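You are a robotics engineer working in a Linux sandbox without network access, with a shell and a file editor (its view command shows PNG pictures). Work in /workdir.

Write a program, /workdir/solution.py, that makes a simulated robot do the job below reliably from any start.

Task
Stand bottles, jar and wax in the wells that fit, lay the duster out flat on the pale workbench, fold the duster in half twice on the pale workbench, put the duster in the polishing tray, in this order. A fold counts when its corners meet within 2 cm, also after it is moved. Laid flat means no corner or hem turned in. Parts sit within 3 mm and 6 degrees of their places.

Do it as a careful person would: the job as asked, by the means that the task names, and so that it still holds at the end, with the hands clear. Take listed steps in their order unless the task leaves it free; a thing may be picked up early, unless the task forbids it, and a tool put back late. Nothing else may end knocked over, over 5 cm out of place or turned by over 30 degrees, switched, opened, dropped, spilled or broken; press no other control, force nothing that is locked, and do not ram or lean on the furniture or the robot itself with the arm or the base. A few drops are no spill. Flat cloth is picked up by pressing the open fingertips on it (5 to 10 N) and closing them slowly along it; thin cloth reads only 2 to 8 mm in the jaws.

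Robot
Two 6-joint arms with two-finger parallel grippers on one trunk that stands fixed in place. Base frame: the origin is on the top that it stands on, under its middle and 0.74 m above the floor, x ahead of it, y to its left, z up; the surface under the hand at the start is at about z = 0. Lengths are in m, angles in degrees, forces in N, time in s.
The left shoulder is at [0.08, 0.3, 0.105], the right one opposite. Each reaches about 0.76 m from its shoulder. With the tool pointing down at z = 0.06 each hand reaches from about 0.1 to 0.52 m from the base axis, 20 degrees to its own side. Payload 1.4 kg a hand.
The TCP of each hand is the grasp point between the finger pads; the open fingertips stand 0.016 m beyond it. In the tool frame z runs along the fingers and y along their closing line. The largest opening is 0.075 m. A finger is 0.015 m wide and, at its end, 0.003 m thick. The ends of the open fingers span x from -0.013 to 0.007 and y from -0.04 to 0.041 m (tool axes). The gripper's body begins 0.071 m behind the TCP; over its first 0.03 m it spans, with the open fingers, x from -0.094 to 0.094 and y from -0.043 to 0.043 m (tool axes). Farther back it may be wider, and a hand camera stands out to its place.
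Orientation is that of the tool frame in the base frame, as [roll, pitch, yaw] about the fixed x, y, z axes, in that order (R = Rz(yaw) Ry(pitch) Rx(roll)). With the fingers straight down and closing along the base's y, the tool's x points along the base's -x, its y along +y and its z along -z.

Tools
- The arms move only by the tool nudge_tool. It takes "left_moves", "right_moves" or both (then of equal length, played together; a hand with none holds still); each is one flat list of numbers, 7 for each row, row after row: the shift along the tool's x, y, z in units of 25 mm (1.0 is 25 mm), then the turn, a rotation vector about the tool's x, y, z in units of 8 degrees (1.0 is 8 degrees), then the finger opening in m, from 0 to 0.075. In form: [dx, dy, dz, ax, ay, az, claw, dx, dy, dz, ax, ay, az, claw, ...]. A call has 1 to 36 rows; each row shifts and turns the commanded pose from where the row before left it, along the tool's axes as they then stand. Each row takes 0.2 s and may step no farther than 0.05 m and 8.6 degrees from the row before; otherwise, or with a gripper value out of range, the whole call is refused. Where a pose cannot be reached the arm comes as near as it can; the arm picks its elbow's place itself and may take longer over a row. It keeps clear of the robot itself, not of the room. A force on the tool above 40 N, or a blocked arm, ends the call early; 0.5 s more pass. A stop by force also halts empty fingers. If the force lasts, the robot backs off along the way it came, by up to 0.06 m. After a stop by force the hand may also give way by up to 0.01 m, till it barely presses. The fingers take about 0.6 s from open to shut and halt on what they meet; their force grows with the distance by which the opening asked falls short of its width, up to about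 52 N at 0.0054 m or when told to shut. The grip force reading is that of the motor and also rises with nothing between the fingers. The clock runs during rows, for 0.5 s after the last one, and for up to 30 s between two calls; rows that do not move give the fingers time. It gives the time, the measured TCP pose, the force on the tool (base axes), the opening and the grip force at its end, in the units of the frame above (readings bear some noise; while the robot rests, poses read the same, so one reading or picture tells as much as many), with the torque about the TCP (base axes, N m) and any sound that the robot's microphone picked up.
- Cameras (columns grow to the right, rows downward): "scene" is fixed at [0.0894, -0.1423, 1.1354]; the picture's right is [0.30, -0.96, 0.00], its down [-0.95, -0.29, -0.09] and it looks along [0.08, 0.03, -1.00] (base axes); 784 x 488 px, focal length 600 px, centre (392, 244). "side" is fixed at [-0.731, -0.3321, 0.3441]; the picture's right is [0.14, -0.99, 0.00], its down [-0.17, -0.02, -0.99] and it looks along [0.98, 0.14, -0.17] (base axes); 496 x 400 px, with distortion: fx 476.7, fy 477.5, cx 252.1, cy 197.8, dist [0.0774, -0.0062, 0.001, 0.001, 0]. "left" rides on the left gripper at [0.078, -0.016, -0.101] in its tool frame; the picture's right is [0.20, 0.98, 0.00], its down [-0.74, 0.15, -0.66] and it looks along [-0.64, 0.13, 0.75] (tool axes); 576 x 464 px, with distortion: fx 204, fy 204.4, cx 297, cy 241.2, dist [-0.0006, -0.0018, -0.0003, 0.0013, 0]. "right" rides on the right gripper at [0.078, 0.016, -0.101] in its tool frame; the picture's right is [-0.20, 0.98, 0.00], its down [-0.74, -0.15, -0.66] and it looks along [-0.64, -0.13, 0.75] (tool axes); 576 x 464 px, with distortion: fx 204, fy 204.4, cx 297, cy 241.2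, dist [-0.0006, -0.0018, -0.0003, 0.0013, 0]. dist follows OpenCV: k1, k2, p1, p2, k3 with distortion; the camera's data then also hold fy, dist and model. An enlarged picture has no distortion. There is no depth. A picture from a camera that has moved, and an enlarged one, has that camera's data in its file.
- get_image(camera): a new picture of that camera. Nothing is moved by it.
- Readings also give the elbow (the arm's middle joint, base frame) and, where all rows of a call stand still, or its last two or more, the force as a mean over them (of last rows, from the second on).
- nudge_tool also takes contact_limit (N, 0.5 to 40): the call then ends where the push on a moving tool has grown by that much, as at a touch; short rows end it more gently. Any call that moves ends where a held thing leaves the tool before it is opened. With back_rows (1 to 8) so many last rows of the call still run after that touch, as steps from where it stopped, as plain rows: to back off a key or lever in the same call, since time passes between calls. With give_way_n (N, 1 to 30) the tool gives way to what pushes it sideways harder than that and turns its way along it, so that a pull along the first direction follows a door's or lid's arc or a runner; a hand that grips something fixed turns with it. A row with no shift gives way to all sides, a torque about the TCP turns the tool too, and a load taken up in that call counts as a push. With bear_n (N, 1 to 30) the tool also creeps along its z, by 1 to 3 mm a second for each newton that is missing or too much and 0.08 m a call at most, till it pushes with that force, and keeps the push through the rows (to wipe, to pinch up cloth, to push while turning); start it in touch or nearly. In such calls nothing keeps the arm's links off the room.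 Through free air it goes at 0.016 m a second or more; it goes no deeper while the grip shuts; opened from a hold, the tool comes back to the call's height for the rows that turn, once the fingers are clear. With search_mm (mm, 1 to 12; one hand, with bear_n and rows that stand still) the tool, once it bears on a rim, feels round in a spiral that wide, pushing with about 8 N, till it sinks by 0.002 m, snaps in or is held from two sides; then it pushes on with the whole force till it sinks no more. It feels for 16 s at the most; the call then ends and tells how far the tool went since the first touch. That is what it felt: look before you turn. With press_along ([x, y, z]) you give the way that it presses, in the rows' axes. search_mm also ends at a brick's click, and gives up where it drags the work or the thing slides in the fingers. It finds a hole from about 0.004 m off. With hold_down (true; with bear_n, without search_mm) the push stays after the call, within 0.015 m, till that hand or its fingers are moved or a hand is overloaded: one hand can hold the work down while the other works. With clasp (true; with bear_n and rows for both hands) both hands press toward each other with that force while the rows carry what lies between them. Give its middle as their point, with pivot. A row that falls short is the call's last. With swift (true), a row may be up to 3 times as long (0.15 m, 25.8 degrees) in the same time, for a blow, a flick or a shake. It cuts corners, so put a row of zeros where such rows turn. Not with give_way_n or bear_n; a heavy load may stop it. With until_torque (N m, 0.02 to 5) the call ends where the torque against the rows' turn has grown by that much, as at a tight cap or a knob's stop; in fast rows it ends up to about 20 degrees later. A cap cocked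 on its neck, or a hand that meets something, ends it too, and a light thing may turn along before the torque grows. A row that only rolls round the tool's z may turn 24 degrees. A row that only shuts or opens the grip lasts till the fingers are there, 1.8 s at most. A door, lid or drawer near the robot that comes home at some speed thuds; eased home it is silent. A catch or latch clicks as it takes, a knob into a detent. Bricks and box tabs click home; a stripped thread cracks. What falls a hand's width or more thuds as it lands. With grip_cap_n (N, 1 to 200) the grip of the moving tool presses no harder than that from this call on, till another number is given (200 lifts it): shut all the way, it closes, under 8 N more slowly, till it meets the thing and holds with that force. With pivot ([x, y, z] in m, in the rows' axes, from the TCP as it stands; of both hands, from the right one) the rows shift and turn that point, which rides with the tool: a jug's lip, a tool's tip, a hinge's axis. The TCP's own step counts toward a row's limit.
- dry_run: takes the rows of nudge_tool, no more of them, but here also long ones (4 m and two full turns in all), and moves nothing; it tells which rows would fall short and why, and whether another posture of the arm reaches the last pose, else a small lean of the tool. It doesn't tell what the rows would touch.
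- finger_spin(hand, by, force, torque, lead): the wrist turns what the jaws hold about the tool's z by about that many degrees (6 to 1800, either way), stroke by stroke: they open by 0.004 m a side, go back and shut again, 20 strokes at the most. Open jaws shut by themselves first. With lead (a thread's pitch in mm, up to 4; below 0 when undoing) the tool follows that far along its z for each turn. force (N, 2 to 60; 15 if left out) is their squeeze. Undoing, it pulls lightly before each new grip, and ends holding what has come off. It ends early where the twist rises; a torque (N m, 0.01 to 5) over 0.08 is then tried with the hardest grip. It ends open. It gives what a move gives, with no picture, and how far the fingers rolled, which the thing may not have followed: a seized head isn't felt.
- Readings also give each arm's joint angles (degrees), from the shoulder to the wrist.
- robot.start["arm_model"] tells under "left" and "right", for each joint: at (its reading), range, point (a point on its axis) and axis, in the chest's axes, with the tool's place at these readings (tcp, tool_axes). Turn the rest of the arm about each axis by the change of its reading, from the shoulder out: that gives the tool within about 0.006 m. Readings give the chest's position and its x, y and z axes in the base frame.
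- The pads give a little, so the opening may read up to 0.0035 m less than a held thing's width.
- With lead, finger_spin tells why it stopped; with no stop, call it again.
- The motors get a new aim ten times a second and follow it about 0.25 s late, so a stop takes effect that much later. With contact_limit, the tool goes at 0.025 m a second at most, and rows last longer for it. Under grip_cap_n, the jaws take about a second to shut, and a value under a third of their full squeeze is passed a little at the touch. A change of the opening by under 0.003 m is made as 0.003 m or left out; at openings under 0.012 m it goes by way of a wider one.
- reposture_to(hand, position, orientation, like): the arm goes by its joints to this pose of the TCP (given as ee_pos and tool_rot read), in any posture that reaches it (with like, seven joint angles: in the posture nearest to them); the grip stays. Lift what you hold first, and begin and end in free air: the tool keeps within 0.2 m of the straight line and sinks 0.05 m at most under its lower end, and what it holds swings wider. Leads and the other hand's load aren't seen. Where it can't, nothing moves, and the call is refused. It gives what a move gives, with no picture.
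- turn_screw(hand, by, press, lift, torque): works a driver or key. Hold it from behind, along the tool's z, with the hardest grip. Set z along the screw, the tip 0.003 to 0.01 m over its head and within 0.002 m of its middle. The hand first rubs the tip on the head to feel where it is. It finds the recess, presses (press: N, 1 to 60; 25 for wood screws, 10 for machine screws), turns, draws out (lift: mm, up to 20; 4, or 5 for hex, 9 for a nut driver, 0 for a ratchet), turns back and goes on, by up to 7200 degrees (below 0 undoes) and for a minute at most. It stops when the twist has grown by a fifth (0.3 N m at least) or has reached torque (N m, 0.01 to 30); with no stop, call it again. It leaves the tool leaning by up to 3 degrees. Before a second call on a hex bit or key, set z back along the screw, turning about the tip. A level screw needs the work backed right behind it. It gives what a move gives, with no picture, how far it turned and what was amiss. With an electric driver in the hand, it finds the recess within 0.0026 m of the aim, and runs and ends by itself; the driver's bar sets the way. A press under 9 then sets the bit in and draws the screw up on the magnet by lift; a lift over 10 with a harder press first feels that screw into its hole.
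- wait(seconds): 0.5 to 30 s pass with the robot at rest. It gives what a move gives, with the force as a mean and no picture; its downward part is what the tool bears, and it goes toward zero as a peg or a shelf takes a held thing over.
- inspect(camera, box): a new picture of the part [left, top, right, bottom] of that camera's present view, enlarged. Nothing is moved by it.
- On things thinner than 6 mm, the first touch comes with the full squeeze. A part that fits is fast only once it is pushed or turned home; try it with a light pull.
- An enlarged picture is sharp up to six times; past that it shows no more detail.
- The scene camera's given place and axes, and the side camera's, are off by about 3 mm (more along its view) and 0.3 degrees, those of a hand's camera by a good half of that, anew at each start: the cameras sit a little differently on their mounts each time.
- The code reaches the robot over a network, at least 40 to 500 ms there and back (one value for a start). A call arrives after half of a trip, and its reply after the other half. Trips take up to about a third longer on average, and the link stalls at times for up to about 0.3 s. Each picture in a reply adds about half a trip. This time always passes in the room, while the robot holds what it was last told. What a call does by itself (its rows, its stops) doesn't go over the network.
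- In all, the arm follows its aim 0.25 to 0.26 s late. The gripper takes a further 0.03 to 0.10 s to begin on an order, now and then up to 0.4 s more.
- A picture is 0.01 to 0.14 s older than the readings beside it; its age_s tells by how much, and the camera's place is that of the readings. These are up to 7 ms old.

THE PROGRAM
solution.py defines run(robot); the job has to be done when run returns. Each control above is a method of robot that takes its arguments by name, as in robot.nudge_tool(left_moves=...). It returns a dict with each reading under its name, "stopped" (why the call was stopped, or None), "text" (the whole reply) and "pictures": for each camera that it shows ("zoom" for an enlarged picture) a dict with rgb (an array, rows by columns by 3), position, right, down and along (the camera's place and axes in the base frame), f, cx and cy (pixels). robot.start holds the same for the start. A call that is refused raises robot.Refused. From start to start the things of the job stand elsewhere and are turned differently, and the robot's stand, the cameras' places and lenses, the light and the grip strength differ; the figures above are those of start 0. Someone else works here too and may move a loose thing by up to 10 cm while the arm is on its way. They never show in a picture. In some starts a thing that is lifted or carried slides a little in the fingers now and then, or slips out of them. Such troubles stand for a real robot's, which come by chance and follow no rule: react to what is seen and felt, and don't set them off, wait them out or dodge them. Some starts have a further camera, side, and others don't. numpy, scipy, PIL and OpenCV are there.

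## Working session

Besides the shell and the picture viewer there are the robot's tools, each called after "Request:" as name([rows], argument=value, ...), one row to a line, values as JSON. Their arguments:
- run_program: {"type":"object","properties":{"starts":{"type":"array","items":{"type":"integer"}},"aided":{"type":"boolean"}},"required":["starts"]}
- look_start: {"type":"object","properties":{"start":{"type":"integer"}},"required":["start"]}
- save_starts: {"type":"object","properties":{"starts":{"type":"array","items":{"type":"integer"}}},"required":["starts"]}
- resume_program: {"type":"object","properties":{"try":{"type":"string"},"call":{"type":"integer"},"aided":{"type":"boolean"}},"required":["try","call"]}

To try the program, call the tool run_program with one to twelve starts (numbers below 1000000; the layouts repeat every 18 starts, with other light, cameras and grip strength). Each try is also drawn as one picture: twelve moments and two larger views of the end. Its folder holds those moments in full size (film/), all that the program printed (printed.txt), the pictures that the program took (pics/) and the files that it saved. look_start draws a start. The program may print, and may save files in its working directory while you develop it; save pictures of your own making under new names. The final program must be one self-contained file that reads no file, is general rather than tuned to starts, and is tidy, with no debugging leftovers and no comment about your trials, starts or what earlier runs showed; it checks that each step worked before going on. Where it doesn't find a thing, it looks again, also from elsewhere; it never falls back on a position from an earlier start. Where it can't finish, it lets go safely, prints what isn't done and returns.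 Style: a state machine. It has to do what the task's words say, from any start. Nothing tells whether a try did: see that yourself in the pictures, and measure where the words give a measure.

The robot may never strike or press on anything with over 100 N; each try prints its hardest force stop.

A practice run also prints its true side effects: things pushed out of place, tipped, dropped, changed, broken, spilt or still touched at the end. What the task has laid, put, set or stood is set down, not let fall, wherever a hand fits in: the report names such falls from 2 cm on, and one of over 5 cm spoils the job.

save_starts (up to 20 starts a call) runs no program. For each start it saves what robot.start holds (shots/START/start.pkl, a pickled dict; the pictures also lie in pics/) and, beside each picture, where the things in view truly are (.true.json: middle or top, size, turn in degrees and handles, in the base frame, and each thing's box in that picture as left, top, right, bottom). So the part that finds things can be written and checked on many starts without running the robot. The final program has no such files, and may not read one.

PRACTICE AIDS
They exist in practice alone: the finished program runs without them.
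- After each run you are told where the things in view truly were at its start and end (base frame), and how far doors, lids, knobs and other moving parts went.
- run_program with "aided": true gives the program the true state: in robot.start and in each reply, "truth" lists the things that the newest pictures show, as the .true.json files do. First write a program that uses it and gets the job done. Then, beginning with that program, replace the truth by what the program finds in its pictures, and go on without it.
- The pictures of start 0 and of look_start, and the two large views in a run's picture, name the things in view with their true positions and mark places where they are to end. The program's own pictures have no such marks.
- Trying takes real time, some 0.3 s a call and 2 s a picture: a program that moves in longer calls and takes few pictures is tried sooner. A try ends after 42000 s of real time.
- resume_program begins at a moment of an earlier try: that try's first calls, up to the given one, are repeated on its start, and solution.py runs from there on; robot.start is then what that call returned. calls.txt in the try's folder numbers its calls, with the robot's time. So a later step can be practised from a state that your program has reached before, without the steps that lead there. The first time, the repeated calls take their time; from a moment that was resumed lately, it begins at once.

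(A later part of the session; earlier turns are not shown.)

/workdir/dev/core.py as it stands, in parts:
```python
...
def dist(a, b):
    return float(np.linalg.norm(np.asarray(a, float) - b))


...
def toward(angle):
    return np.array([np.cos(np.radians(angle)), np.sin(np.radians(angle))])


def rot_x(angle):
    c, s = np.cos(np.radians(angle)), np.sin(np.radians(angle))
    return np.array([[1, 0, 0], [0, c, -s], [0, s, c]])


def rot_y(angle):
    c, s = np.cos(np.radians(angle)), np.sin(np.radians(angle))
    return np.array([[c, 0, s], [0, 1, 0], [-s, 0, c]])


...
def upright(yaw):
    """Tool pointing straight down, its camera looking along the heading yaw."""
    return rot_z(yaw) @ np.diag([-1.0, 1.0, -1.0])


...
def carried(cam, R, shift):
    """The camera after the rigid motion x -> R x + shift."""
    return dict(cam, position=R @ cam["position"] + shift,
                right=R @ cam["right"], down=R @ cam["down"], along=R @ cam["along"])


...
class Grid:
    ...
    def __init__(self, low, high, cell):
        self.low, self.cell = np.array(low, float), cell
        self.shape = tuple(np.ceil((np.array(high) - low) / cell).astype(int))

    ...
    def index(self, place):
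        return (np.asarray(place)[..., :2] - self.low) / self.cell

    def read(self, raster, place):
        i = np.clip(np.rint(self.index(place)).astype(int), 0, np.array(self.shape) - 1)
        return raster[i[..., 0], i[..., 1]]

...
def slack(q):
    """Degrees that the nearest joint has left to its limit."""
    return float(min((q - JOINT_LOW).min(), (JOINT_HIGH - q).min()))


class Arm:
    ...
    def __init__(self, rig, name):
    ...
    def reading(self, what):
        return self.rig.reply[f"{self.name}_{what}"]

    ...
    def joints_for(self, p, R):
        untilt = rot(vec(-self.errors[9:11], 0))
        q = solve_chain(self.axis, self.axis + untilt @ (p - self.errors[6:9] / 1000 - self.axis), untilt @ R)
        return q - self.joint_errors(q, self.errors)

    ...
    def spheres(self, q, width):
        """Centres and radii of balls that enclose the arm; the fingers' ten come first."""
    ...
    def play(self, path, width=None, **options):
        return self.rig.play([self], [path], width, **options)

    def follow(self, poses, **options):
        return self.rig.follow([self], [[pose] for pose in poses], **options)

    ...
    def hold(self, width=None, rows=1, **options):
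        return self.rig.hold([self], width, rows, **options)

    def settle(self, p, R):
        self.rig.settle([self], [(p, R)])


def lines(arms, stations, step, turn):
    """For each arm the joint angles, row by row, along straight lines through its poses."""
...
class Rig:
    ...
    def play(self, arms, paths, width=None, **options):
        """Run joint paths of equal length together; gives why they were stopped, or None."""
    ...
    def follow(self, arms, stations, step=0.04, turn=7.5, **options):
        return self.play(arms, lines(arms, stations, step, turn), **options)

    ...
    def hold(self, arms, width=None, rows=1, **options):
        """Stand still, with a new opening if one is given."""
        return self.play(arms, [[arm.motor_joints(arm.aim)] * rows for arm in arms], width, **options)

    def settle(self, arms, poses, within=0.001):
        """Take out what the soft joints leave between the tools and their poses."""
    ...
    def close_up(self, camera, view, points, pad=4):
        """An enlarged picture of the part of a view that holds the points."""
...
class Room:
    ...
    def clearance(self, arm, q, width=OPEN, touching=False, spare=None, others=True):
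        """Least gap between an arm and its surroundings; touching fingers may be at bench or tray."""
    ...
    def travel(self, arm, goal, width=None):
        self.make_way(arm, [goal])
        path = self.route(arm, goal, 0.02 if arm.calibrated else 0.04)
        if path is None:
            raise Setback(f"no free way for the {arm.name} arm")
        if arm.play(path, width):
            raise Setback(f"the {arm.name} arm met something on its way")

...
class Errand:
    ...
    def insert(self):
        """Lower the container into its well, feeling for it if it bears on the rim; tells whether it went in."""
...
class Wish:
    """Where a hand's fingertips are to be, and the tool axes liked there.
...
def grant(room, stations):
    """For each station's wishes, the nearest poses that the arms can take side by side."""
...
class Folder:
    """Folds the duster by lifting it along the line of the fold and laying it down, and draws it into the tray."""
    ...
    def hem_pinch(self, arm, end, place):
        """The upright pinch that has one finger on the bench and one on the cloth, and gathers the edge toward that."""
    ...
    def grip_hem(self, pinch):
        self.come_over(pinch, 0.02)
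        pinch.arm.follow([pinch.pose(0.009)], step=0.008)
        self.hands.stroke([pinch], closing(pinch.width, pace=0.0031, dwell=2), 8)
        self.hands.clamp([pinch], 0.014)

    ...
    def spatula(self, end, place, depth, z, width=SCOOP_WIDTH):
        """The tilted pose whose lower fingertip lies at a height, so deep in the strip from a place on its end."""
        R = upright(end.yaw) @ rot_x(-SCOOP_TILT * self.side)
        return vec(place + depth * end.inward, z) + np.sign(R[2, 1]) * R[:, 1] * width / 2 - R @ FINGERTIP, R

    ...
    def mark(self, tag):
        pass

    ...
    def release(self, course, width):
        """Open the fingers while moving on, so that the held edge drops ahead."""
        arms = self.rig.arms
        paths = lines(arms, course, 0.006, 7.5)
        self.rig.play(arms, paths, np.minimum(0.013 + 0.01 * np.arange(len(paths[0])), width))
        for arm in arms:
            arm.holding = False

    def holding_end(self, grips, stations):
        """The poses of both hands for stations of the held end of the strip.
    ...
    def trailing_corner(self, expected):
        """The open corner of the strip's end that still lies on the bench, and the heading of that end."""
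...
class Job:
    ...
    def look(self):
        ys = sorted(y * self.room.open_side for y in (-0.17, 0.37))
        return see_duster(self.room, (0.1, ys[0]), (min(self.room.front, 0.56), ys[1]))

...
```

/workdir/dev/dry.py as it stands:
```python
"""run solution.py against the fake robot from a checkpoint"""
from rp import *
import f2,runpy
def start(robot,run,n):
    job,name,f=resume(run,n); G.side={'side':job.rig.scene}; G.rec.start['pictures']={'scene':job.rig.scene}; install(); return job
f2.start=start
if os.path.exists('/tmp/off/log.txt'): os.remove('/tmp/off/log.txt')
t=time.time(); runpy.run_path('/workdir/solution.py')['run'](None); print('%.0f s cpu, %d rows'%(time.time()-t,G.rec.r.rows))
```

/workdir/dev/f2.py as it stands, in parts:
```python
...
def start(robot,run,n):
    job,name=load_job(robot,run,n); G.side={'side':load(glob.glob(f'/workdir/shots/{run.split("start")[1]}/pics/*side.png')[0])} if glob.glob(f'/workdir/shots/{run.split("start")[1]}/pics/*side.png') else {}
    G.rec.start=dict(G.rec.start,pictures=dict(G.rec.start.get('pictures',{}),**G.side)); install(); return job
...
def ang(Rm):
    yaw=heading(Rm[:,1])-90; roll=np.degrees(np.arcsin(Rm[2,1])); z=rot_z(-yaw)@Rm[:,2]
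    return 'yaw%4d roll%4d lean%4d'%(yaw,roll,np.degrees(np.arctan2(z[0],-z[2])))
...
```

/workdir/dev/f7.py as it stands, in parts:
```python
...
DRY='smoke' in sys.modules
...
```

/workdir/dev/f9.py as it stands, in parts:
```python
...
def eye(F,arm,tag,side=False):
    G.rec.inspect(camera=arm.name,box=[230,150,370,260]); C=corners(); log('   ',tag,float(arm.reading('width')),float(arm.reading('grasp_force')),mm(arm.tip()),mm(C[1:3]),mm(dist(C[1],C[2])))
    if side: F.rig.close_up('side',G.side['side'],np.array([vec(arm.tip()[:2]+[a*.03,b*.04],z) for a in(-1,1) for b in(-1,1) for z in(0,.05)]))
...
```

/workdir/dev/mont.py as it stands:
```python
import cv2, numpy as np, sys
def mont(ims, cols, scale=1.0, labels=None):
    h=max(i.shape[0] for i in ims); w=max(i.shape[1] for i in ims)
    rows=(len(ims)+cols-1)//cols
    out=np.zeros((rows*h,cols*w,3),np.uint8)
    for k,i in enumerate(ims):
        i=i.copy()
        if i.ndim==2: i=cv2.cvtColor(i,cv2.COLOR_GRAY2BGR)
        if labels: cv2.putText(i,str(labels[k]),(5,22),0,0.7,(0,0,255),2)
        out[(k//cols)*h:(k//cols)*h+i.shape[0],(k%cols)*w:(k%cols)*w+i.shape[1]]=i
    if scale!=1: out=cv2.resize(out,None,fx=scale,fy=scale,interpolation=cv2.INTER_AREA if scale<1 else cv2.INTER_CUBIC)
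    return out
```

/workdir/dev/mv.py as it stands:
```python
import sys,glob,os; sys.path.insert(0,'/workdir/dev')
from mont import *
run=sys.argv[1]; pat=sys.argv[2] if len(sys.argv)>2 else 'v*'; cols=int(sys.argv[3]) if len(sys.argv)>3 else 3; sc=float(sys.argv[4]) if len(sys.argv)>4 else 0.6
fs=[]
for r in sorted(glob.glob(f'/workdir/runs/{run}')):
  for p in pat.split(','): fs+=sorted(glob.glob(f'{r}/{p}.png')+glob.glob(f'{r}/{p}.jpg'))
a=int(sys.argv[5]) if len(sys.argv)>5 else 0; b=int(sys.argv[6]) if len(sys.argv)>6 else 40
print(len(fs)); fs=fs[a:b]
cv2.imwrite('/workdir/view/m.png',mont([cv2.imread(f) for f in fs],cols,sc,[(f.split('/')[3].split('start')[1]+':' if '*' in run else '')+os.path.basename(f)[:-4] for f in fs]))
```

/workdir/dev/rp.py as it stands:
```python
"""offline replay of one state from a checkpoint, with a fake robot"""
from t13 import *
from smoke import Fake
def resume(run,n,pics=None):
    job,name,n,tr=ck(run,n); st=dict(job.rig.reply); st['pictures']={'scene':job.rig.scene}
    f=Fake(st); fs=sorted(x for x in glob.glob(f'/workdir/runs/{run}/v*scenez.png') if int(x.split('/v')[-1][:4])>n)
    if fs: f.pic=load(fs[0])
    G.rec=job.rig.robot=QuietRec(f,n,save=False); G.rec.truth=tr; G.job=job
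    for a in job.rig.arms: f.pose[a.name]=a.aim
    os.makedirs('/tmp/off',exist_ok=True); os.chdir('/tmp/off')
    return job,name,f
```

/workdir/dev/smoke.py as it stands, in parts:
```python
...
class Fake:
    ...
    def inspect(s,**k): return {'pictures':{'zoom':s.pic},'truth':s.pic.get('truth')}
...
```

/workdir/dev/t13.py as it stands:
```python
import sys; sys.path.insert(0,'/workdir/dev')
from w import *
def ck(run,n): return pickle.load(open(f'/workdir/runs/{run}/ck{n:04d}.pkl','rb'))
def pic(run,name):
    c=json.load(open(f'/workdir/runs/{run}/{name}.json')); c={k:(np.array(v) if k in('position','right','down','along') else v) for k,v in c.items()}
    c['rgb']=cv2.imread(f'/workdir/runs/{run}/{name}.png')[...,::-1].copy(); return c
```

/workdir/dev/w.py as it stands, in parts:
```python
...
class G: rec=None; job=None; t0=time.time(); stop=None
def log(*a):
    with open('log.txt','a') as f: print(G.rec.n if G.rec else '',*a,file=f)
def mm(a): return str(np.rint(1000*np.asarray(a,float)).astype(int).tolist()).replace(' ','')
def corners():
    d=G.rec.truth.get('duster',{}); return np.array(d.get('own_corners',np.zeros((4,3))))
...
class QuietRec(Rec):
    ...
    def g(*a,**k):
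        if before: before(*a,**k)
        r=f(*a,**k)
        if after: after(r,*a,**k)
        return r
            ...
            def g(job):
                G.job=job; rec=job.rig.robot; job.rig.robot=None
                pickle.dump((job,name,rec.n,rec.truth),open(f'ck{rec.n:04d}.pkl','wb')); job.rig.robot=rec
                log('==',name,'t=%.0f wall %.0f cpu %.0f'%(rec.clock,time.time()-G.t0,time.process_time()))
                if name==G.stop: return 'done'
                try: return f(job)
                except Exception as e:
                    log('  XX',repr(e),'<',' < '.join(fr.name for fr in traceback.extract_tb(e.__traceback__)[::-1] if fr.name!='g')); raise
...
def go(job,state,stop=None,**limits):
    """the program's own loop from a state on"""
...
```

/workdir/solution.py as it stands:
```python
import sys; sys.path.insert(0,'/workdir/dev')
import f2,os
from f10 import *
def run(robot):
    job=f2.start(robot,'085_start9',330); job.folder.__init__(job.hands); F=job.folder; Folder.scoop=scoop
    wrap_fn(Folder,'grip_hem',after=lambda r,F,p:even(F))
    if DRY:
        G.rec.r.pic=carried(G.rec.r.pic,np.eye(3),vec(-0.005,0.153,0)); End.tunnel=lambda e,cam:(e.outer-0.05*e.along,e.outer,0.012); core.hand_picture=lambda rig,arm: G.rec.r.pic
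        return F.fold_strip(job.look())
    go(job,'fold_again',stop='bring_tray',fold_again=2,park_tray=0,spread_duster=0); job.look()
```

```bash
cd /workdir; cut -c1-200 runs/114_start9/log.txt; python3 dev/mv.py 114_start9 'v*right*,v*side*,o*' 6 0.5
```

```text
330 == fold_again t=629 wall 4 cpu 0
333 see [[374,205,1],[373,-152,1],[374,-155,4],[374,199,6]] 0.51 top 0.006 share 0.50 [177,354,175,354] stray 3 whole 1 [357, 360, 7, 4, 351, 354]
333 push [('[291,25]', '[-9,152]', -90, 0)]
340 == fold_again t=652 wall 53 cpu 1
342 see [[372,349,1],[367,-4,1],[368,-7,5],[372,343,6]] 0.52 top 0.006 share 0.49 [175,349,176,352] stray 3 whole 1 [353, 356, 7, 5, 347, 350]
353   tunnel [287,-12] corner [369,-12] h 0 outer [372,-4] [[372,347,1],[369,-5,1],[370,-5,4],[372,341,5]]
357     in 0.032 0.1 [286,17,15] [[364,-6,1],[366,-6,2]] 2
359     undone 0.032 0.1 [286,17,16] [[364,-9,1],[363,-13,3]] 5
362     traced 25 0.032 0.0 [348,19,16] [[373,-5,1],[360,-9,19]] 23
364     traced 10 0.032 0.1 [363,18,17] [[373,-6,1],[361,-9,19]] 22
367     ask 3 0.0022 0.7 [363,11,9] [[370,-7,1],[363,-10,22]] 22
369     shut 0.0019 10.8 [362,11,8] [[370,-7,1],[362,-10,21]] 22
372     up 0.0019 11.0 [362,10,21] [[370,-7,1],[362,-11,34]] 34
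383    ! stopped in row 28 (left hand): the held thing left the tool; the commanded pose is now the measured one
387   hem [0.0016, 0.0019] ['[209,29,14]', '[363,10,21]'] [[370,345,1],[366,-9,1],[363,-11,34],[370,338,6]] [354, 357, 8, 33, 347, 350]
390     light 0.0032 0.1 [363,10,21] [[366,-9,1],[366,-7,32]] 31
392     pulled 0.0032 0.1 [369,11,21] [[366,-9,1],[368,-5,32]] 31
394     pulled 0.0032 0.2 [375,10,21] [[366,-9,1],[369,-5,31]] 30
397     regrip 0.0019 11.8 [367,9,20] [[366,-9,1],[363,-8,29]] 28
400   raised [0.0016, 0.0016] ['[209,-170,145]', '[363,-175,160]'] [[381,89,1],[233,-162,10],[354,-179,179],[382,80,5]] [291, 322, 9, 208, 284, 313]
401   trailing [385,90] -3.3 expected [372,70] [[381,89,1],[233,-162,9],[354,-179,179],[382,80,5]]
403   arc [0.0016, 0.0016] ['[213,-30,95]', '[368,-41,113]'] [[381,89,1],[227,-133,1],[362,-45,131],[382,80,5]] [270, 187, 9, 207, 263, 178]
405   low [0.0016, 0.0016] ['[217,47,21]', '[373,35,36]'] [[381,89,1],[233,-101,4],[368,32,55],[382,80,5]] [240, 79, 9, 196, 234, 70]
407   laid [0.0016, 0.0016] ['[220,69,8]', '[376,66,15]'] [[382,91,1],[233,-79,19],[372,62,33],[383,82,5]] [226, 44, 9, 198, 220, 36]
409   released [0.0189, 0.0189] ['[222,128,53]', '[378,126,57]'] [[386,104,1],[207,-35,19],[376,92,14],[384,96,5]] [227, 20, 9, 211, 220, 12]
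409 == bring_tray t=753 wall 408 cpu 5
409 end
412 see [[386,104,1],[207,-35,19],[376,92,14],[384,96,5]] 0.27 top 0.029 share 0.26 [177,190,175,176] stray 6 whole 1 [227, 20, 9, 211, 220, 12]
25
```

View /workdir/view/m.png

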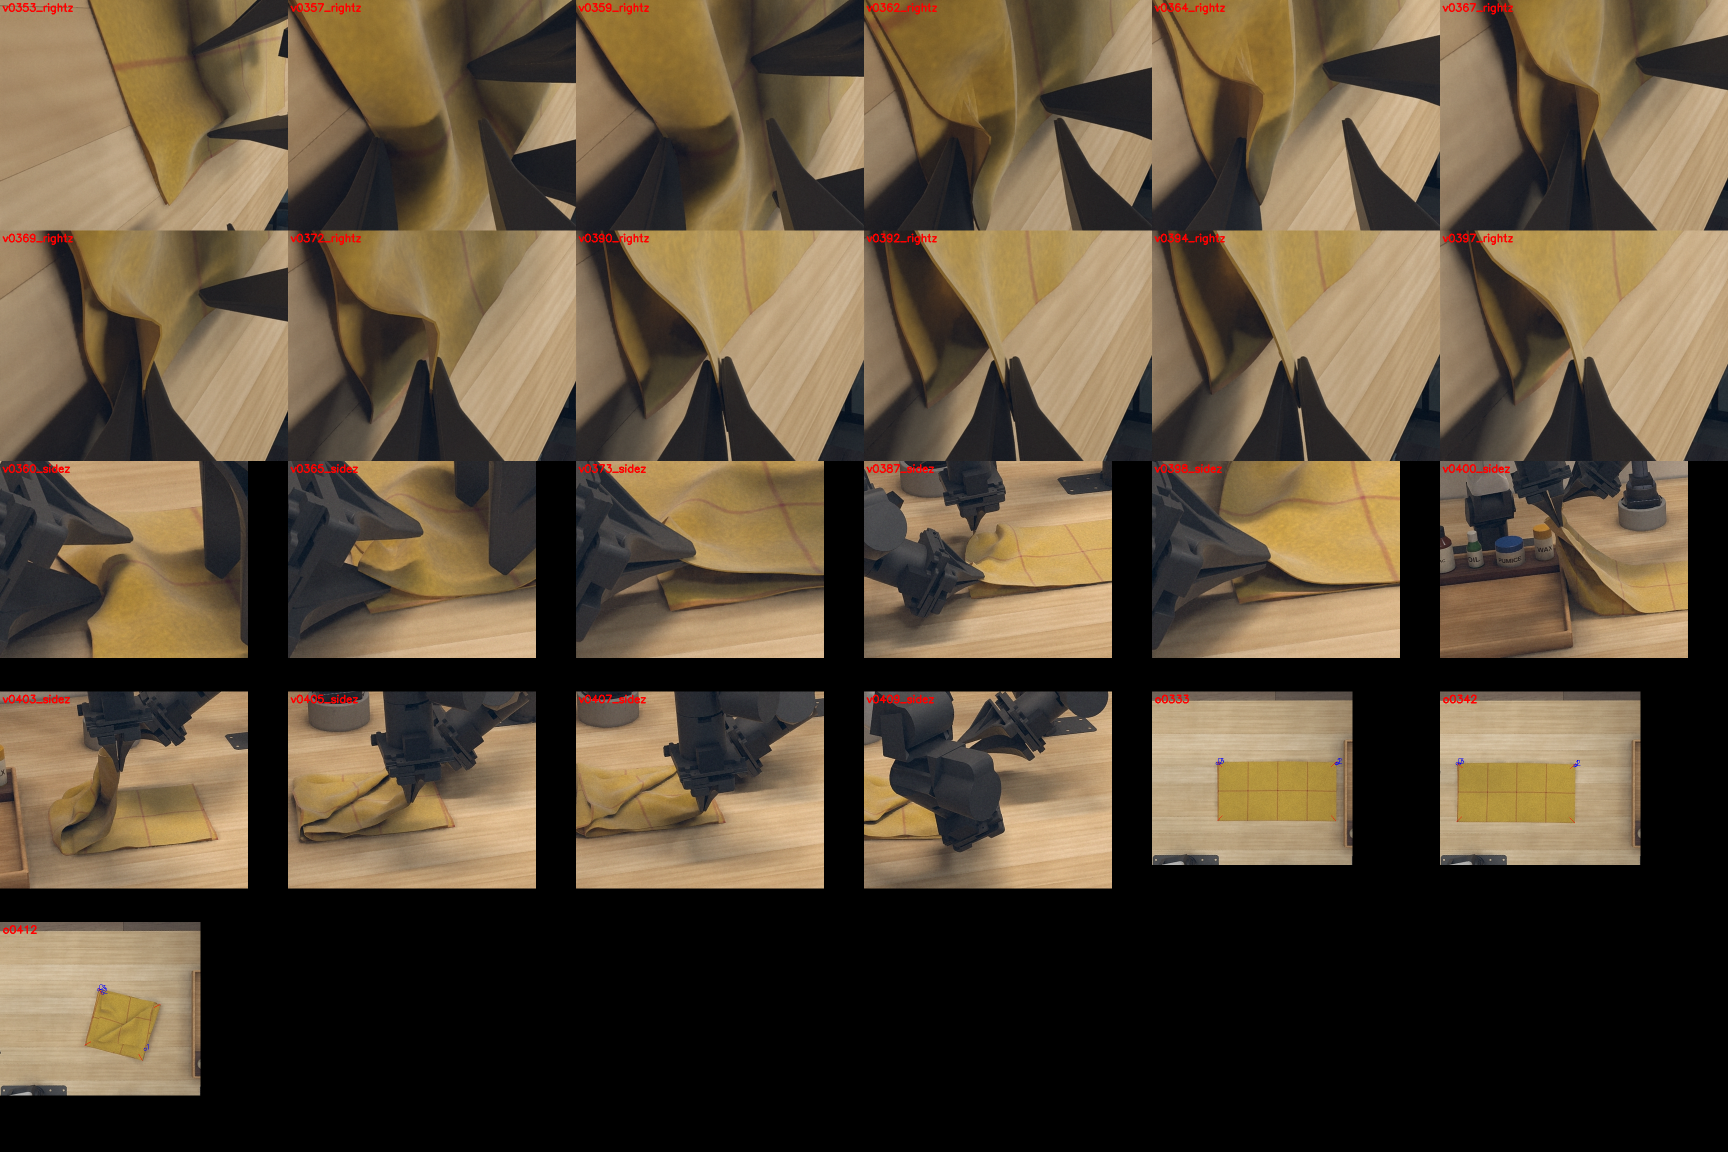

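```bash
cd /workdir; cut -c1-220 runs/105_start9/log.txt | head -40; cat runs/105_start9/solution.py | head -30; python3 dev/mv.py 105_start9 'v*side*,v*scene*' 6 0.5
```

```text
333 see [[374,205,1],[373,-152,1],[374,-155,4],[374,199,6]] 0.51 top 0.006 share 0.50 [176,356,176,354] stray 5 whole 1 [357, 360, 7, 4, 351, 354]
333 push [('[291,125]', '[0,80]', -90, 0)]
342 see [[376,281,1],[373,-76,1],[375,-78,4],[376,276,6]] 0.52 top 0.006 share 0.50 [176,354,175,354] stray 3 whole 1 [357, 359, 7, 4, 352, 354]
352 M1 [201,-59] 0.0019 [[372,276,1],[371,-80,1],[360,-87,6],[374,267,5]]
355   lift [0.0019, 0.0198] ['[242,-50,82]', '[281,-218,525]'] [[371,264,1],[356,-92,1],[348,-99,11],[372,256,5]] [356, 363, 9, 14, 348, 355]
358   lift [0.0019, 0.0198] ['[250,-19,163]', '[281,-218,525]'] [[373,233,1],[232,-46,12],[243,-84,48],[372,224,5]] [312, 345, 9, 53, 304, 336]
362   lift [0.0019, 0.0198] ['[262,20,232]', '[281,-218,525]'] [[369,204,1],[203,24,91],[213,-45,133],[368,195,4]] [260, 322, 9, 81, 253, 313]
366   lift [0.0019, 0.0198] ['[261,50,283]', '[281,-218,525]'] [[358,168,1],[214,83,147],[191,14,194],[357,160,5]] [221, 298, 9, 86, 215, 290]
366 air [[191,14,194],[214,83,147]] [214,67,192]
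366    slack [37, 36] clear ['5', '-3']
374   round [0.0019, 0.0749] ['[261,51,283]', '[214,67,192]'] [[358,168,1],[184,89,153],[203,65,186],[357,159,5]] [244, 262, 9, 45, 238, 255]
380   shut [0.0019, 0.0] ['[261,51,283]', '[215,68,194]'] [[358,161,1],[186,99,155],[197,78,198],[357,152,5]] [239, 267, 9, 49, 233, 261]
380 span 101 100
import sys; sys.path.insert(0,'/workdir/dev')
import f2
from f7 import *
def run(robot):
    job=f2.start(robot,'085_start9',330); F=job.folder
    shove(F,job.look(),vec(0.0,0.08))
    p=closed_corner(F,job)
    lift(F,p,[(0.24,-0.05,0.09,10),(0.25,-0.02,0.17,25),(0.26,0.02,0.24,35),(0.26,0.05,0.29,45)])
    air_grip(F,72)
    hang_fold(F)
    job.look()
10
```

View /workdir/view/m.png

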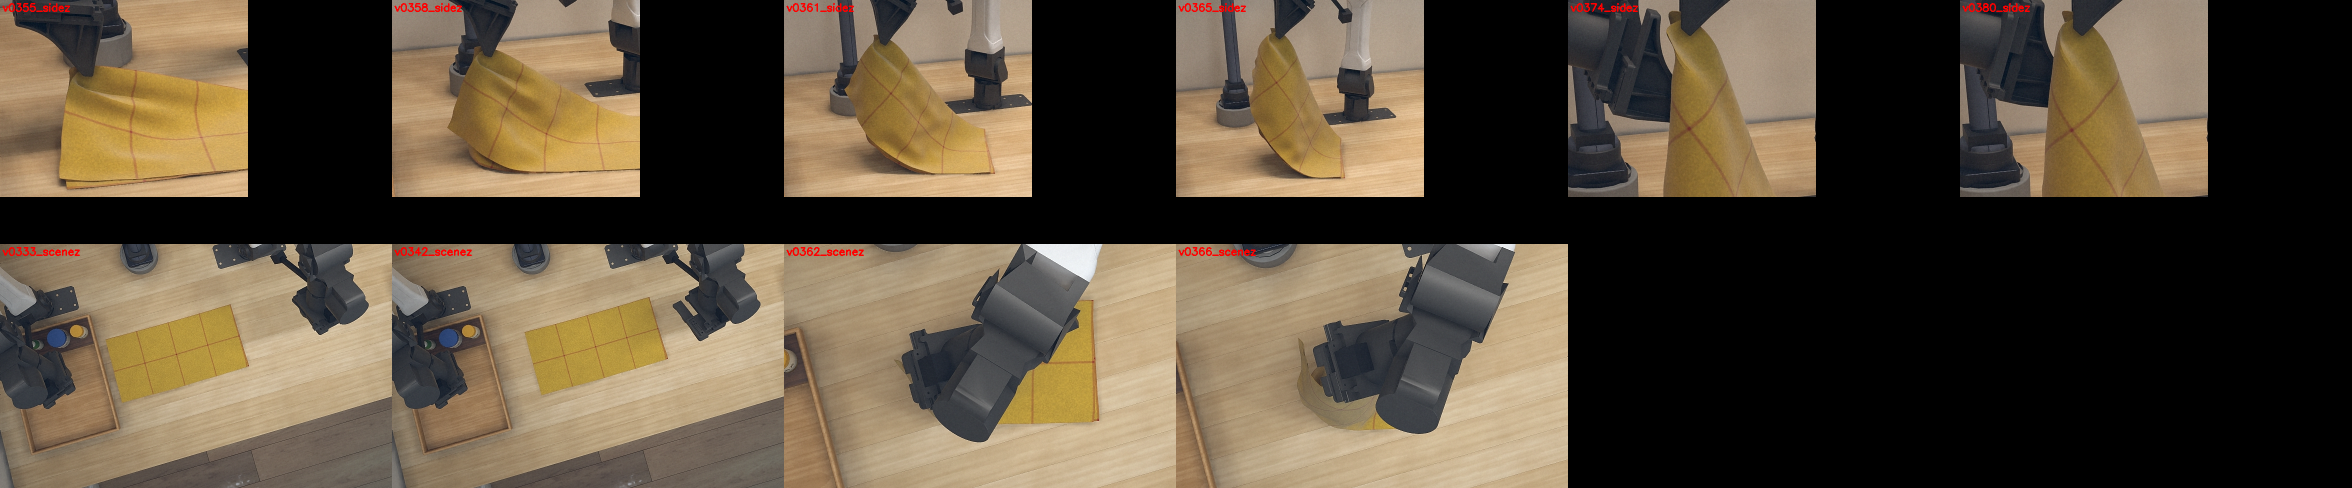

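```bash
cd /workdir; ls runs/079*/ | head -40; cat runs/079*/solution.py | head -40; cut -c1-200 runs/079*/printed.txt | head -30
```

```text
calls.txt
ck0989.pkl
ck1009.pkl
ck1029.pkl
ck1040.pkl
film.png
o0969_0.png
o1040_2.png
printed.txt
solution.py
v0969_scenez.json
v0969_scenez.png
v0984_side.json
v0984_side.png
v0985_sidez.json
v0985_sidez.png
v0986_scenez.json
v0986_scenez.png
v0987_left.json
v0987_left.png
v0988_right.json
v0988_right.png
v0989_scene.json
v0989_scene.png
v0991_sidez.json
v0991_sidez.png
v0992_scenez.json
v0992_scenez.png
v0993_left.json
v0993_left.png
v0994_right.json
v0994_right.png
v0995_scene.json
v0995_scene.png
v0997_sidez.json
v0997_sidez.png
v0998_scenez.json
v0998_scenez.png
v0999_left.json
v0999_left.png
import sys; sys.path.insert(0,'/workdir/dev')
from sp import *
def run(robot):
    x=X(robot,'063_start9',968); H=x.H; rig=x.rig; x.show=0; x.look('0'); L,R=x.A; off=os.getcwd()=='/tmp/off'
    q=sorted((c.place for c in x.o.corners()),key=lambda p:-p[1]); S,O=sorted(q[:2],key=lambda p:p[0]); S2,O2=sorted(q[2:],key=lambda p:p[0])
    v=unit(O-S); u=unit(S2+O2-S-O); psi=heading(u); at=lambda a,b,z:vec(S+a*u+b*v,z)
    g=corner_grip(H,R,S,unit(u+v))
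    if not R.holding: return
    tilt,W=52,0.05
    helper=Wish(R,at(0.025,0.035,0.075),attitude(g.yaw-15,30),give=(5,10,10))
    spat=lambda a,b,z,w=W:Wish(L,at(a,b,z),spatula(psi,tilt,1),w,1,(5,5,3))
    entry=0.095
    P=grant(H,[spat(0.045,entry,0.007),helper],say=True)[0]
    R.follow([grant(H,[Wish(R,at(0.02,0.025,0.04),g.R)])[0][0],P[1]],step=0.015)
    helper=Wish(R,helper.place,P[1][1],give=(.01,.01,.01)); RL=P[0][1]
    pose=lambda a,b,z,w=W:(at(a,b,z)-RL@(FINGERTIP+[0,w/2,0]),RL)
    x.room.travel(L,L.joints_for(*pose(-0.035,entry,0.04)),W); L.follow([pose(-0.025,entry,0.008)],step=0.015); L.settle(*pose(-0.025,entry,0.008))
    views(x,'before',S+0.08*v); x.ck()
    L.follow([pose(0.045,entry,0.007)],step=0.01); views(x,'in',S+0.08*v)
    O=x.C[1:3,:2].mean(0); a,b=(O-S)@u,(O-S)@v
    L.follow([pose(a+0.032,b-0.02,0.007)],step=0.008); views(x,'traced',S+0.08*v)
    ws=[0.04,0.03,0.02,0.014]
    L.play([L.joints_for(*pose(a+0.032,b-0.02,0.009,w)) for w in ws+[0.006,0,0]],ws+[0,0,0]); L.hold(rows=2,grip_cap_n=40); L.hold(grip_cap_n=200)
    views(x,'shut',S+0.08*v); L.holding=L.reading('width')>0.001; x.ck()
    span=min(dist(L.tip(),R.tip()),0.16); mid=0.089-0.002; print('span',span)
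    def station(s,z,f,side=0,goal=None):
        return [Wish(L,at(s+0.008*(1-2*f),mid+side+span/2,z),spatula(psi,tilt-(tilt+10)*f,1),give=(5,10,10)),Wish(R,at(s-0.004*(1-2*f),mid+side-span/2,z),attitude(g.yaw-15-(g.yaw*2-15-2*(psi+90))*f,30-15*f),give=(8,20,20))]
    rig.follow(x.A,granted(H,[station(*k) for k in((0.025,0.08,0.1),(0.04,0.125,0.25),(0.08,0.15,0.4),(0.11,0.152,0.5))],True),step=0.02); views(x,'top',S+0.08*v+0.12*u)
    F=x.C[[0,3],:2].mean(0); sf=(F-S)@u if not off else 0.29; side=(F-S)@v-0.176; print('free end',sf,side)
    r=0.178-0.02; c=sf-0.178
    rig.follow(x.A,granted(H,[station(c+k*r*np.sin(np.radians(th)),0.008+k*r*np.cos(np.radians(th)),0.5+th/160,side) for th,k in((20,.93),(40,.92),(60,.94),(78,.98))],True),step=0.02); views(x,'over',S+0.08*v+0.2*u)
    F=x.C[[0,3],:2].mean(0); sf=(F-S)@u if not off else 0.29; side=(F-S)@v-0.176; print('free end',sf,side)
    ways=[vec(u,0),vec(unit(u-v),0)]
    def mv(d,z,w):
        W=station(sf-0.02,0.012,1,side)
        for k,way in zip(W,ways): k.place+=d*way+z*UP; k.width=w
        return W
    P=granted(H,[mv(0,0,0.032)],True)[0]; rig.follow(x.A,[P],step=0.01); rig.settle(x.A,P); views(x,'down',S+0.08*v+0.2*u); x.ck()
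    rig.follow(x.A,granted(H,[mv(d,0,0.032) for d in(0.006,0.015,0.015)]),width=0.032); rig.follow(x.A,granted(H,[mv(0.03,0.002,0.032)]),step=0.008)
    for a in x.A: a.holding=False
969 0 [[409,-153,1],[411,206,1],[411,205,6],[410,-145,1]] 0.5 0.50 
corner grip 44.999645038941935 20
  width 0.0019
   grant [[-3, 0, 2], [0, -2, -9]] lack 0.0 14
989 before [[333, 217, 29], [274, 176, 66]] [0.0499, 0.0019] [[404,-142,1],[402,214,1],[404,213,9],[405,-135,1]]
CK 989  t=1756
995 in [[333, 147, 28], [275, 175, 66]] [0.0499, 0.0019] [[405,-142,1],[397,214,1],[377,161,29],[405,-135,1]]
1001 traced [[367, 143, 29], [275, 175, 66]] [0.0499, 0.0019] [[405,-142,1],[398,214,1],[385,99,60],[405,-135,1]]
1009 shut [[367, 156, 13], [275, 175, 66]] [0.001, 0.0019] [[405,-142,1],[398,214,1],[387,159,29],[405,-135,1]]
CK 1009  t=1768
span 0.10830859601184983
   grant [[-1, 2, 3], [0, -7, -9]] lack 0.0 14
   grant [[-1, 3, 4], [0, -11, -13]] lack 0.0 14
   grant [[-1, 3, 7], [0, -12, -20]] lack 0.0 3
   grant [[-1, 3, 9], [0, -11, -25]] lack 0.0 3
1015 top [[380, 97, 156], [273, 92, 146]] [0.001, 0.0019] [[407,-130,1],[308,196,20],[396,69,162],[407,-122,1]]
free end 0.330626031659215 -0.009208850809800134
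   grant [[-1, 3, 11], [-1, -4, -29]] lack 0.0 14
   grant [[-1, 1, 13], [0, 0, -31]] lack 0.0 3
   grant [[-2, 0, 17], [1, 3, -35]] lack 0.0 3
   grant [[-20, -7, 16], [0, 3, -30]] lack 0.0 14
1021 over [[370, -91, 45], [263, -107, 42]] [0.001, 0.0016] [[407,-130,1],[318,53,16],[376,-122,28],[407,-122,1]]
free end 0.330626031659215 -0.009208850809800134
   grant [[-15, -4, 17], [0, -3, -34]] lack 0.0 13
1029 down [[368, -97, 13], [261, -109, 12]] [0.001, 0.0016] [[407,-129,1],[318,50,17],[345,-124,9],[407,-121,1]]
CK 1029  t=1782
1036 open [[368, -125, 13], [241, -129, 14]] [0.032, 0.0317] [[396,-145,1],[324,42,17],[341,-147,2],[397,-138,1]]
   grant [[14, 19, 30], [-1, 0, -14]] lack 0.0 3
1040 2 [[396,-145,1],[324,42,17],[341,-147,2],[397,-138,1]] 0.28 0.26 
[201, 55, 7, 190, 194, 56]
```

```bash
cd /workdir; python3 dev/mv.py 079_start9 'v098*,v099[1-7]*' 6 0.5
```

```text
12
```

View /workdir/view/m.png

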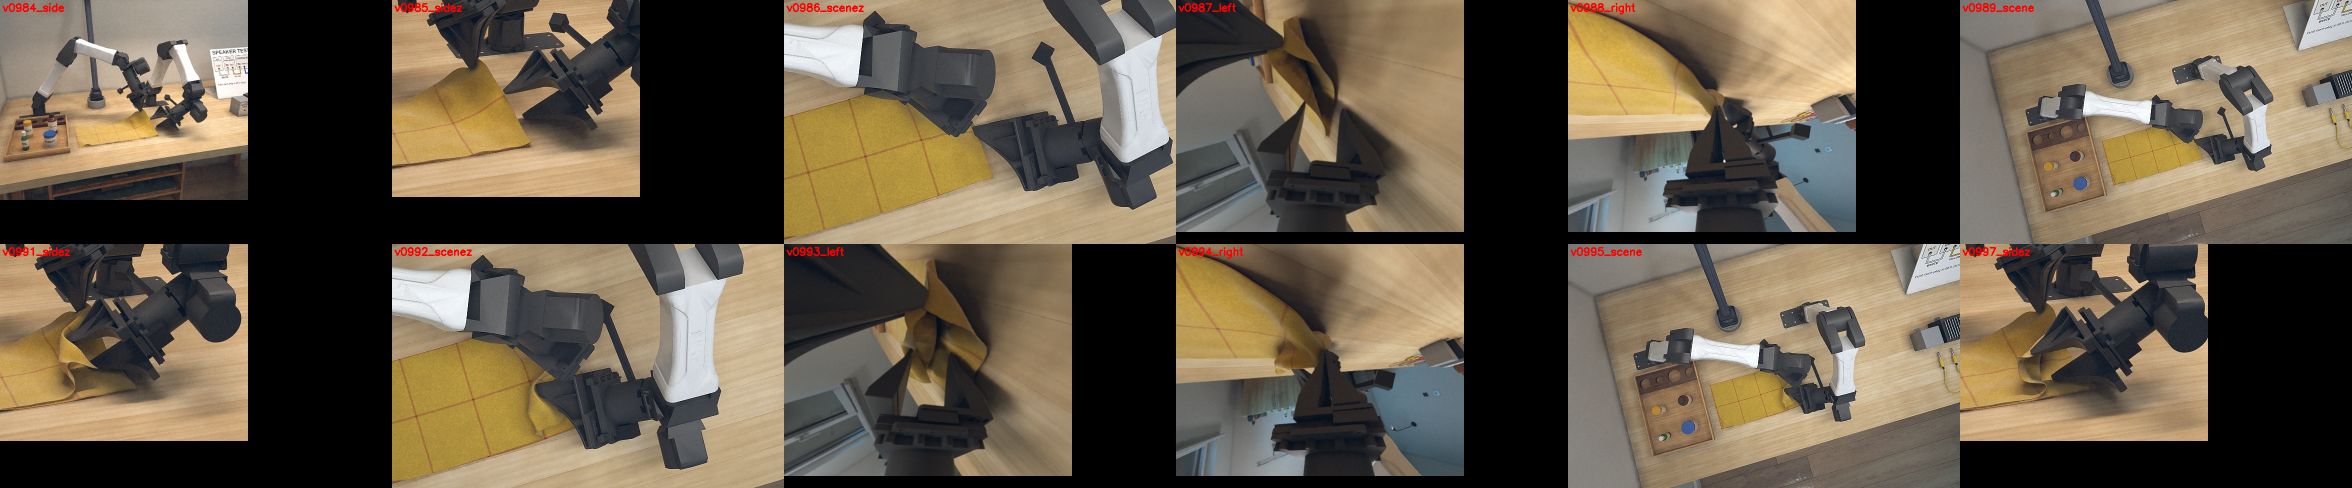

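```bash
cd /workdir; cat > dev/f11.py <<'EOF'
from f9 import *
def wide(F,tag):
    G.rec.inspect(camera=F.far.name,box=[170,90,430,330]); C=corners(); log('   ',tag,[float(a.reading('width')) for a in F.rig.arms],mm(F.far.tip()),mm(C),mm(dist(C[1],C[2])))
    F.rig.close_up('side',G.side['side'],np.array([vec(x,y,z) for x in(.2,.37) for y in(-.05,.08) for z in(0,.08)]))
def ramp(F,end,hem,lift=0.055,entry=0.058,W=0.045):
    arm,near,arms=F.far,F.near,F.rig.arms; D=0.027; L=dist(end.inner,end.outer)
    def station(run,depth,z,height,back,w=W):
        p,R=F.spatula(end,end.inner+run*end.along,depth,z,w)
        return [Wish(a,p+R@FINGERTIP,R,w,FIXED) if a is arm else Wish(a,vec(hem.end-back*end.inward,height),hem.R,0,ROLLING) for a in arms]
    course=grant(F.room,[station(entry,-0.03,0.02,lift,0.012),station(entry,-0.015,0.003,lift,0.012),station(entry,D,0.003,lift,0.012),station(0.1,D,0.004,lift-0.01,0.012),station(0.135,D,0.005,0.035,0.012),station(L-0.02,D,0.006,0.025,0.012)])
    k=arms.index(arm); log('near',[ang(c[1-k][1]) for c in course])
    near.follow([course[0][1-k]],step=0.012); near.settle(*course[0][1-k])
    F.room.travel(arm,arm.joints_for(*F.spatula(end,end.inner+(entry+0.02)*end.along,-0.05,0.035,W)),W); wide(F,'ramp')
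    F.rig.follow(arms,course[:2],step=0.012); arm.settle(*course[1][k])
    F.rig.follow(arms,course[2:3],step=0.007); wide(F,'in')
    F.rig.follow(arms,course[3:5],step=0.006); wide(F,'traced')
    F.rig.follow(arms,course[5:],step=0.005); wide(F,'traced')
    C=corners(); corner=C[1:3,:2].mean(0) if not DRY else end.outer
    log('corner off',mm(corner-end.outer))
    pose=functools.partial(F.spatula,end,corner-0.009*end.along); D=0.022
    arm.follow([pose(D,0.007,W)],step=0.005); eye(F,arm,'there')
    widths=vec(np.arange(W-0.007,0.0125,-0.006),0.003,0.003,0.003)
    arm.play([arm.joints_for(*pose(D,0.007+0.12*(W-w),w)) for w in widths],widths); eye(F,arm,'ask 3')
    arm.hold(0.0,3,grip_cap_n=12); arm.follow([pose(D,0.025,0)],step=0.01); wide(F,'up'); arm.holding=True
    return (corner-hem.end)@end.along
def fold_strip(self,outline):
    hands, arms, side = self.hands, self.rig.arms, self.side
    end = End(outline, side)
    hem = self.hem_pinch(self.near, end, end.inner + HEM_INSET * end.along)
    self.grip_hem(hem)
    span=ramp(self,end,hem)
    grips = {self.far: (SCOOP_INSET, SCOOP_DEPTH + 0.003), self.near: ((end.outer - hem.end) @ end.along + 0.002, HEM_DEPTH)}
    (x, y), top = end.outer, -0.19 * side
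    lift = self.holding_end(grips, [(vec(x, y + (top - y) * share, z), end.yaw * (1 - share), slope, 0, rolls) for share, z, slope, rolls in (
        (0.02, 0.04, 15, (0, -55)), (0.2, 0.08, 30, (10, -45)), (0.5, 0.13, 40, (20, -35)), (0.8, 0.165, 50, (30, -20)), (1, 0.18, 55, (40, -10)))])
    hands.run(arms, lines(arms, lift + lift[-1:] * 2, 0.015, 7.5))
    self.mark("raised")
    corner, yaw = self.trailing_corner(vec(x, top + 0.26 * side))
    ahead = side * toward(yaw + 90)
    lay = [(0.004 - z, z, 90, 0) for z in (0.176, 0.135, 0.095, 0.058)] + [(-0.008, 0.027, 150, 0), (0, 0.012, 180, 0)]
    leave = [(0.011, 0.012, 180, 0.019), (0.045, 0.01, 180, 0.019), (0.06, 0.055, 180, 0.019)]
    course = self.holding_end(grips, [(vec(corner + run * ahead, z), yaw, slope, width, (45, 0)) for run, z, slope, width in lay + leave])
    hands.run(arms, lines(arms, course[:4], 0.012, 7.5))
    self.mark("low")
    hands.run(arms, lines(arms, course[4:-3], 0.01, 7.5))
    self.release(course[-3:], 0.019)
EOF
cat > solution.py <<'EOF'
import sys; sys.path.insert(0,'/workdir/dev')
import f2,os
from f11 import *
def run(robot):
    job=f2.start(robot,'085_start9',330); job.folder.__init__(job.hands); F=job.folder; Folder.fold_strip=fold_strip
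    if DRY:
        G.rec.r.pic=carried(G.rec.r.pic,np.eye(3),vec(-0.005,0.153,0)); core.hand_picture=lambda rig,arm: G.rec.r.pic
        return F.fold_strip(job.look())
    go(job,'fold_again',stop='bring_tray',fold_again=2,park_tray=0,spread_duster=0); job.look()
EOF
dev/py dev/dry.py 2>&1 | tail -5; cut -c1-250 /tmp/off/log.txt
```

```text
  File "/workdir/dev/f11.py", line 10, in ramp
    course=grant(F.room,[station(entry,-0.03,0.02,lift,0.012),station(entry,-0.015,0.003,lift,0.012),station(entry,D,0.003,lift,0.012),station(0.1,D,0.004,lift-0.01,0.012),station(0.135,D,0.005,0.035,0.012),station(L-0.02,D,0.006,0.025,0.012)])
  File "/workdir/dev/core.py", line 1951, in grant
    raise Setback(f"the hands cannot get to {np.round(wishes[0].place, 2)}")
core.Setback: the hands cannot get to [0.21 0.02 0.06]
334 see [[374,205,1],[373,-152,1],[374,-155,4],[374,199,6]] 0.51 top 0.006 share 0.50 [353,176,356,176] stray 3 whole 0 [357, 360, 7, 4, 351, 354]
341   hem [0.0019, np.float64(0.02)] ['[210,33,23]', '[281,-218,202]'] [[374,205,1],[373,-152,1],[374,-155,4],[374,199,6]] [357, 360, 7, 4, 351, 354]
```

```bash
cd /workdir; cat > /tmp/g1.py <<'EOF'
from rp import *
import f2
job,name,f=resume('085_start9',330); F=job.folder; F.__init__(job.hands); room=F.room
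class E: pass
end=E(); end.inner=vec(0.193,-0.004); end.along=vec(1,0); end.inward=vec(0,1); end.yaw=0
near,far=F.near,F.far
def show(entry,lift,roll,yawf,tilt,W=0.045,D=0.027,pitch=0,back=0.012):
    R=upright(yawf)@rot_x(-tilt); p=vec(end.inner+entry*end.along+D*end.inward,0.003)+np.sign(R[2,1])*R[:,1]*W/2-R@FINGERTIP
    qf=far.joints_for(p,R)
    Rn=upright(0)@rot_y(pitch)@rot_x(roll); pn=vec(end.inner+[0.013,0.032-back],lift)-Rn@FINGERTIP; qn=near.joints_for(pn,Rn)
    (a,ra),(b,rb)=near.spheres(qn,0),far.spheres(qf,W); g=np.linalg.norm(a[:,None]-b,axis=2)-ra[:,None]-rb; i,j=np.unravel_index(g.argmin(),g.shape)
    return '%3d(%2d,%2d) s%3d c%3d'%(1000*g.min(),i,j,min(slack(qf),slack(qn)),1000*room.clearance(far,qf,W,touching=True,others=False))
for entry in(0.05,0.07,0.09):
  for lift in(0.05,0.07,0.09):
    for W in(0.03,0.045):
      print(entry,lift,W,[show(entry,lift,roll,0,60,W) for roll in(0,20,40)],[show(entry,lift,0,0,60,W,pitch=p) for p in(-20,20)])
EOF
dev/py /tmp/g1.py
```

```text
0.05 0.05 0.03 ['  7( 6, 5) s 19 c  3', ' 13( 2, 5) s 23 c  3', ' 18( 2, 5) s 23 c  3'] [' 18( 2, 5) s 23 c  3', '-11(17,17) s  7 c  3']
0.05 0.05 0.045 [' -6( 6, 5) s 19 c  3', '  0( 6, 5) s 24 c  3', '  9( 6, 5) s 24 c  3'] [' 10( 6, 5) s 24 c  3', '-17(17,17) s  7 c  3']
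0.05 0.07 0.03 [' 20( 2, 5) s 14 c  3', ' 23( 2, 5) s 23 c  3', ' 26( 0, 5) s 23 c  3'] [' 26( 0, 5) s 23 c  3', '  1(17,17) s  3 c  3']
0.05 0.07 0.045 [' 10( 2, 5) s 14 c  3', ' 13( 2, 5) s 24 c  3', ' 16( 2, 5) s 24 c  3'] [' 20( 2, 5) s 23 c  3', ' -5(17,17) s  3 c  3']
0.05 0.09 0.03 [' 33( 0, 5) s 10 c  3', ' 34( 0, 5) s 23 c  3', ' 34( 1, 5) s 23 c  3'] [' 35( 0, 5) s 19 c  3', ' 16(17,17) s -1 c  3']
0.05 0.09 0.045 [' 24( 2, 5) s 10 c  3', ' 25( 0, 5) s 24 c  3', ' 25( 1, 5) s 24 c  3'] [' 27( 0, 5) s 19 c  3', '  9(17,17) s -1 c  3']
0.07 0.05 0.03 [' 14( 6, 5) s 19 c  3', ' 21( 6, 5) s 27 c  3', ' 28( 6, 5) s 27 c  3'] [' 34( 6, 5) s 27 c  3', '-14(17,17) s  7 c  3']
0.07 0.05 0.045 ['  3( 6, 5) s 19 c  3', '  8( 6, 5) s 28 c  3', ' 16( 6, 5) s 28 c  3'] [' 25( 6, 5) s 28 c  3', '-21(17,17) s  7 c  3']
0.07 0.07 0.03 [' 30( 6,11) s 14 c  3', ' 37( 6, 5) s 27 c  3', ' 40( 2, 5) s 27 c  3'] [' 44( 2, 5) s 23 c  3', ' -1(17,17) s  3 c  3']
0.07 0.07 0.045 [' 19( 6, 5) s 14 c  3', ' 23( 6, 5) s 28 c  3', ' 27( 6, 5) s 28 c  3'] [' 38( 2, 5) s 23 c  3', ' -8(17,17) s  3 c  3']
0.07 0.09 0.03 [' 43( 6,11) s 10 c  3', ' 50( 2, 5) s 27 c  3', ' 50( 1, 5) s 27 c  3'] [' 51( 0, 5) s 19 c  3', ' 14(17,17) s -1 c  3']
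0.07 0.09 0.045 [' 36( 6,11) s 10 c  3', ' 39( 2, 5) s 28 c  3', ' 40( 3, 5) s 28 c  3'] [' 45( 0, 5) s 19 c  3', '  6(17,17) s -1 c  3']
0.09 0.05 0.03 [' 20( 8,11) s 19 c  3', ' 29( 8, 5) s 32 c  3', ' 37( 8, 5) s 30 c  3'] [' 37(10,14) s 28 c  3', '-11(17,17) s  7 c  3']
0.09 0.05 0.045 ['  8( 8, 5) s 19 c  3', ' 15( 8, 5) s 33 c  3', ' 23( 8, 5) s 30 c  3'] [' 30(10,14) s 28 c  3', '-18(17,17) s  7 c  3']
0.09 0.07 0.03 [' 33( 8,11) s 14 c  3', ' 46( 6, 5) s 32 c  3', ' 50( 6, 5) s 32 c  3'] [' 43( 4,14) s 23 c  3', '  1(17,17) s  3 c  3']
0.09 0.07 0.045 [' 26( 8,11) s 14 c  3', ' 32( 8, 5) s 33 c  3', ' 37( 8, 5) s 33 c  3'] [' 37( 4,14) s 23 c  3', ' -6(17,17) s  3 c  3']
0.09 0.09 0.03 [' 49( 8,11) s 10 c  3', ' 56( 0,14) s 31 c  3', ' 58( 0,14) s 32 c  3'] [' 49( 2,14) s 19 c  3', ' 17(17,17) s -1 c  3']
0.09 0.09 0.045 [' 41( 8,11) s 10 c  3', ' 49( 6, 5) s 31 c  3', ' 51( 7, 5) s 33 c  3'] [' 43( 2,14) s 19 c  3', '  9(17,17) s -1 c  3']
```

```bash
cd /workdir; python3 - <<'EOF'
import re
s=open('dev/f11.py').read()
s=s.replace("lift=0.055,entry=0.058,W=0.045","lift=0.065,entry=0.065,W=0.038").replace("height),hem.R,0,ROLLING)","height),upright(end.yaw)@rot_y(-20*min(1,height/0.06)),0,(2,6,10))")
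open('dev/f11.py','w').write(s)
EOF
dev/py dev/dry.py 2>&1 | tail -5; cut -c1-250 /tmp/off/log.txt | grep near
```

```text
  File "/workdir/dev/f11.py", line 10, in ramp
    course=grant(F.room,[station(entry,-0.03,0.02,lift,0.012),station(entry,-0.015,0.003,lift,0.012),station(entry,D,0.003,lift,0.012),station(0.1,D,0.004,lift-0.01,0.012),station(0.135,D,0.005,0.035,0.012),station(L-0.02,D,0.006,0.025,0.012)])
  File "/workdir/dev/core.py", line 1951, in grant
    raise Setback(f"the hands cannot get to {np.round(wishes[0].place, 2)}")
core.Setback: the hands cannot get to [0.21 0.02 0.06]
```

```bash
cd /workdir; python3 - <<'EOF'
s=open('dev/f11.py').read()
s=s.replace("Wish(a,p+R@FINGERTIP,R,w,FIXED)","Wish(a,p+R@FINGERTIP+0.005*UP,R,w,FIXED)").replace("    k=arms.index(arm); log(","    k=arms.index(arm)\n    for c in course: c[k]=c[k][0]-0.005*UP,c[k][1]\n    log(")
open('dev/f11.py','w').write(s)
EOF
dev/py dev/dry.py 2>&1 | tail -5; cut -c1-250 /tmp/off/log.txt | grep near
```

```text
3 s cpu, 299 rows
341 near ['yaw   0 roll   0 lean  20', 'yaw   0 roll   0 lean  20', 'yaw   0 roll   0 lean  20', 'yaw   0 roll   0 lean  18', 'yaw   0 roll  -2 lean  11', 'yaw   0 roll  -6 lean   9']
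```

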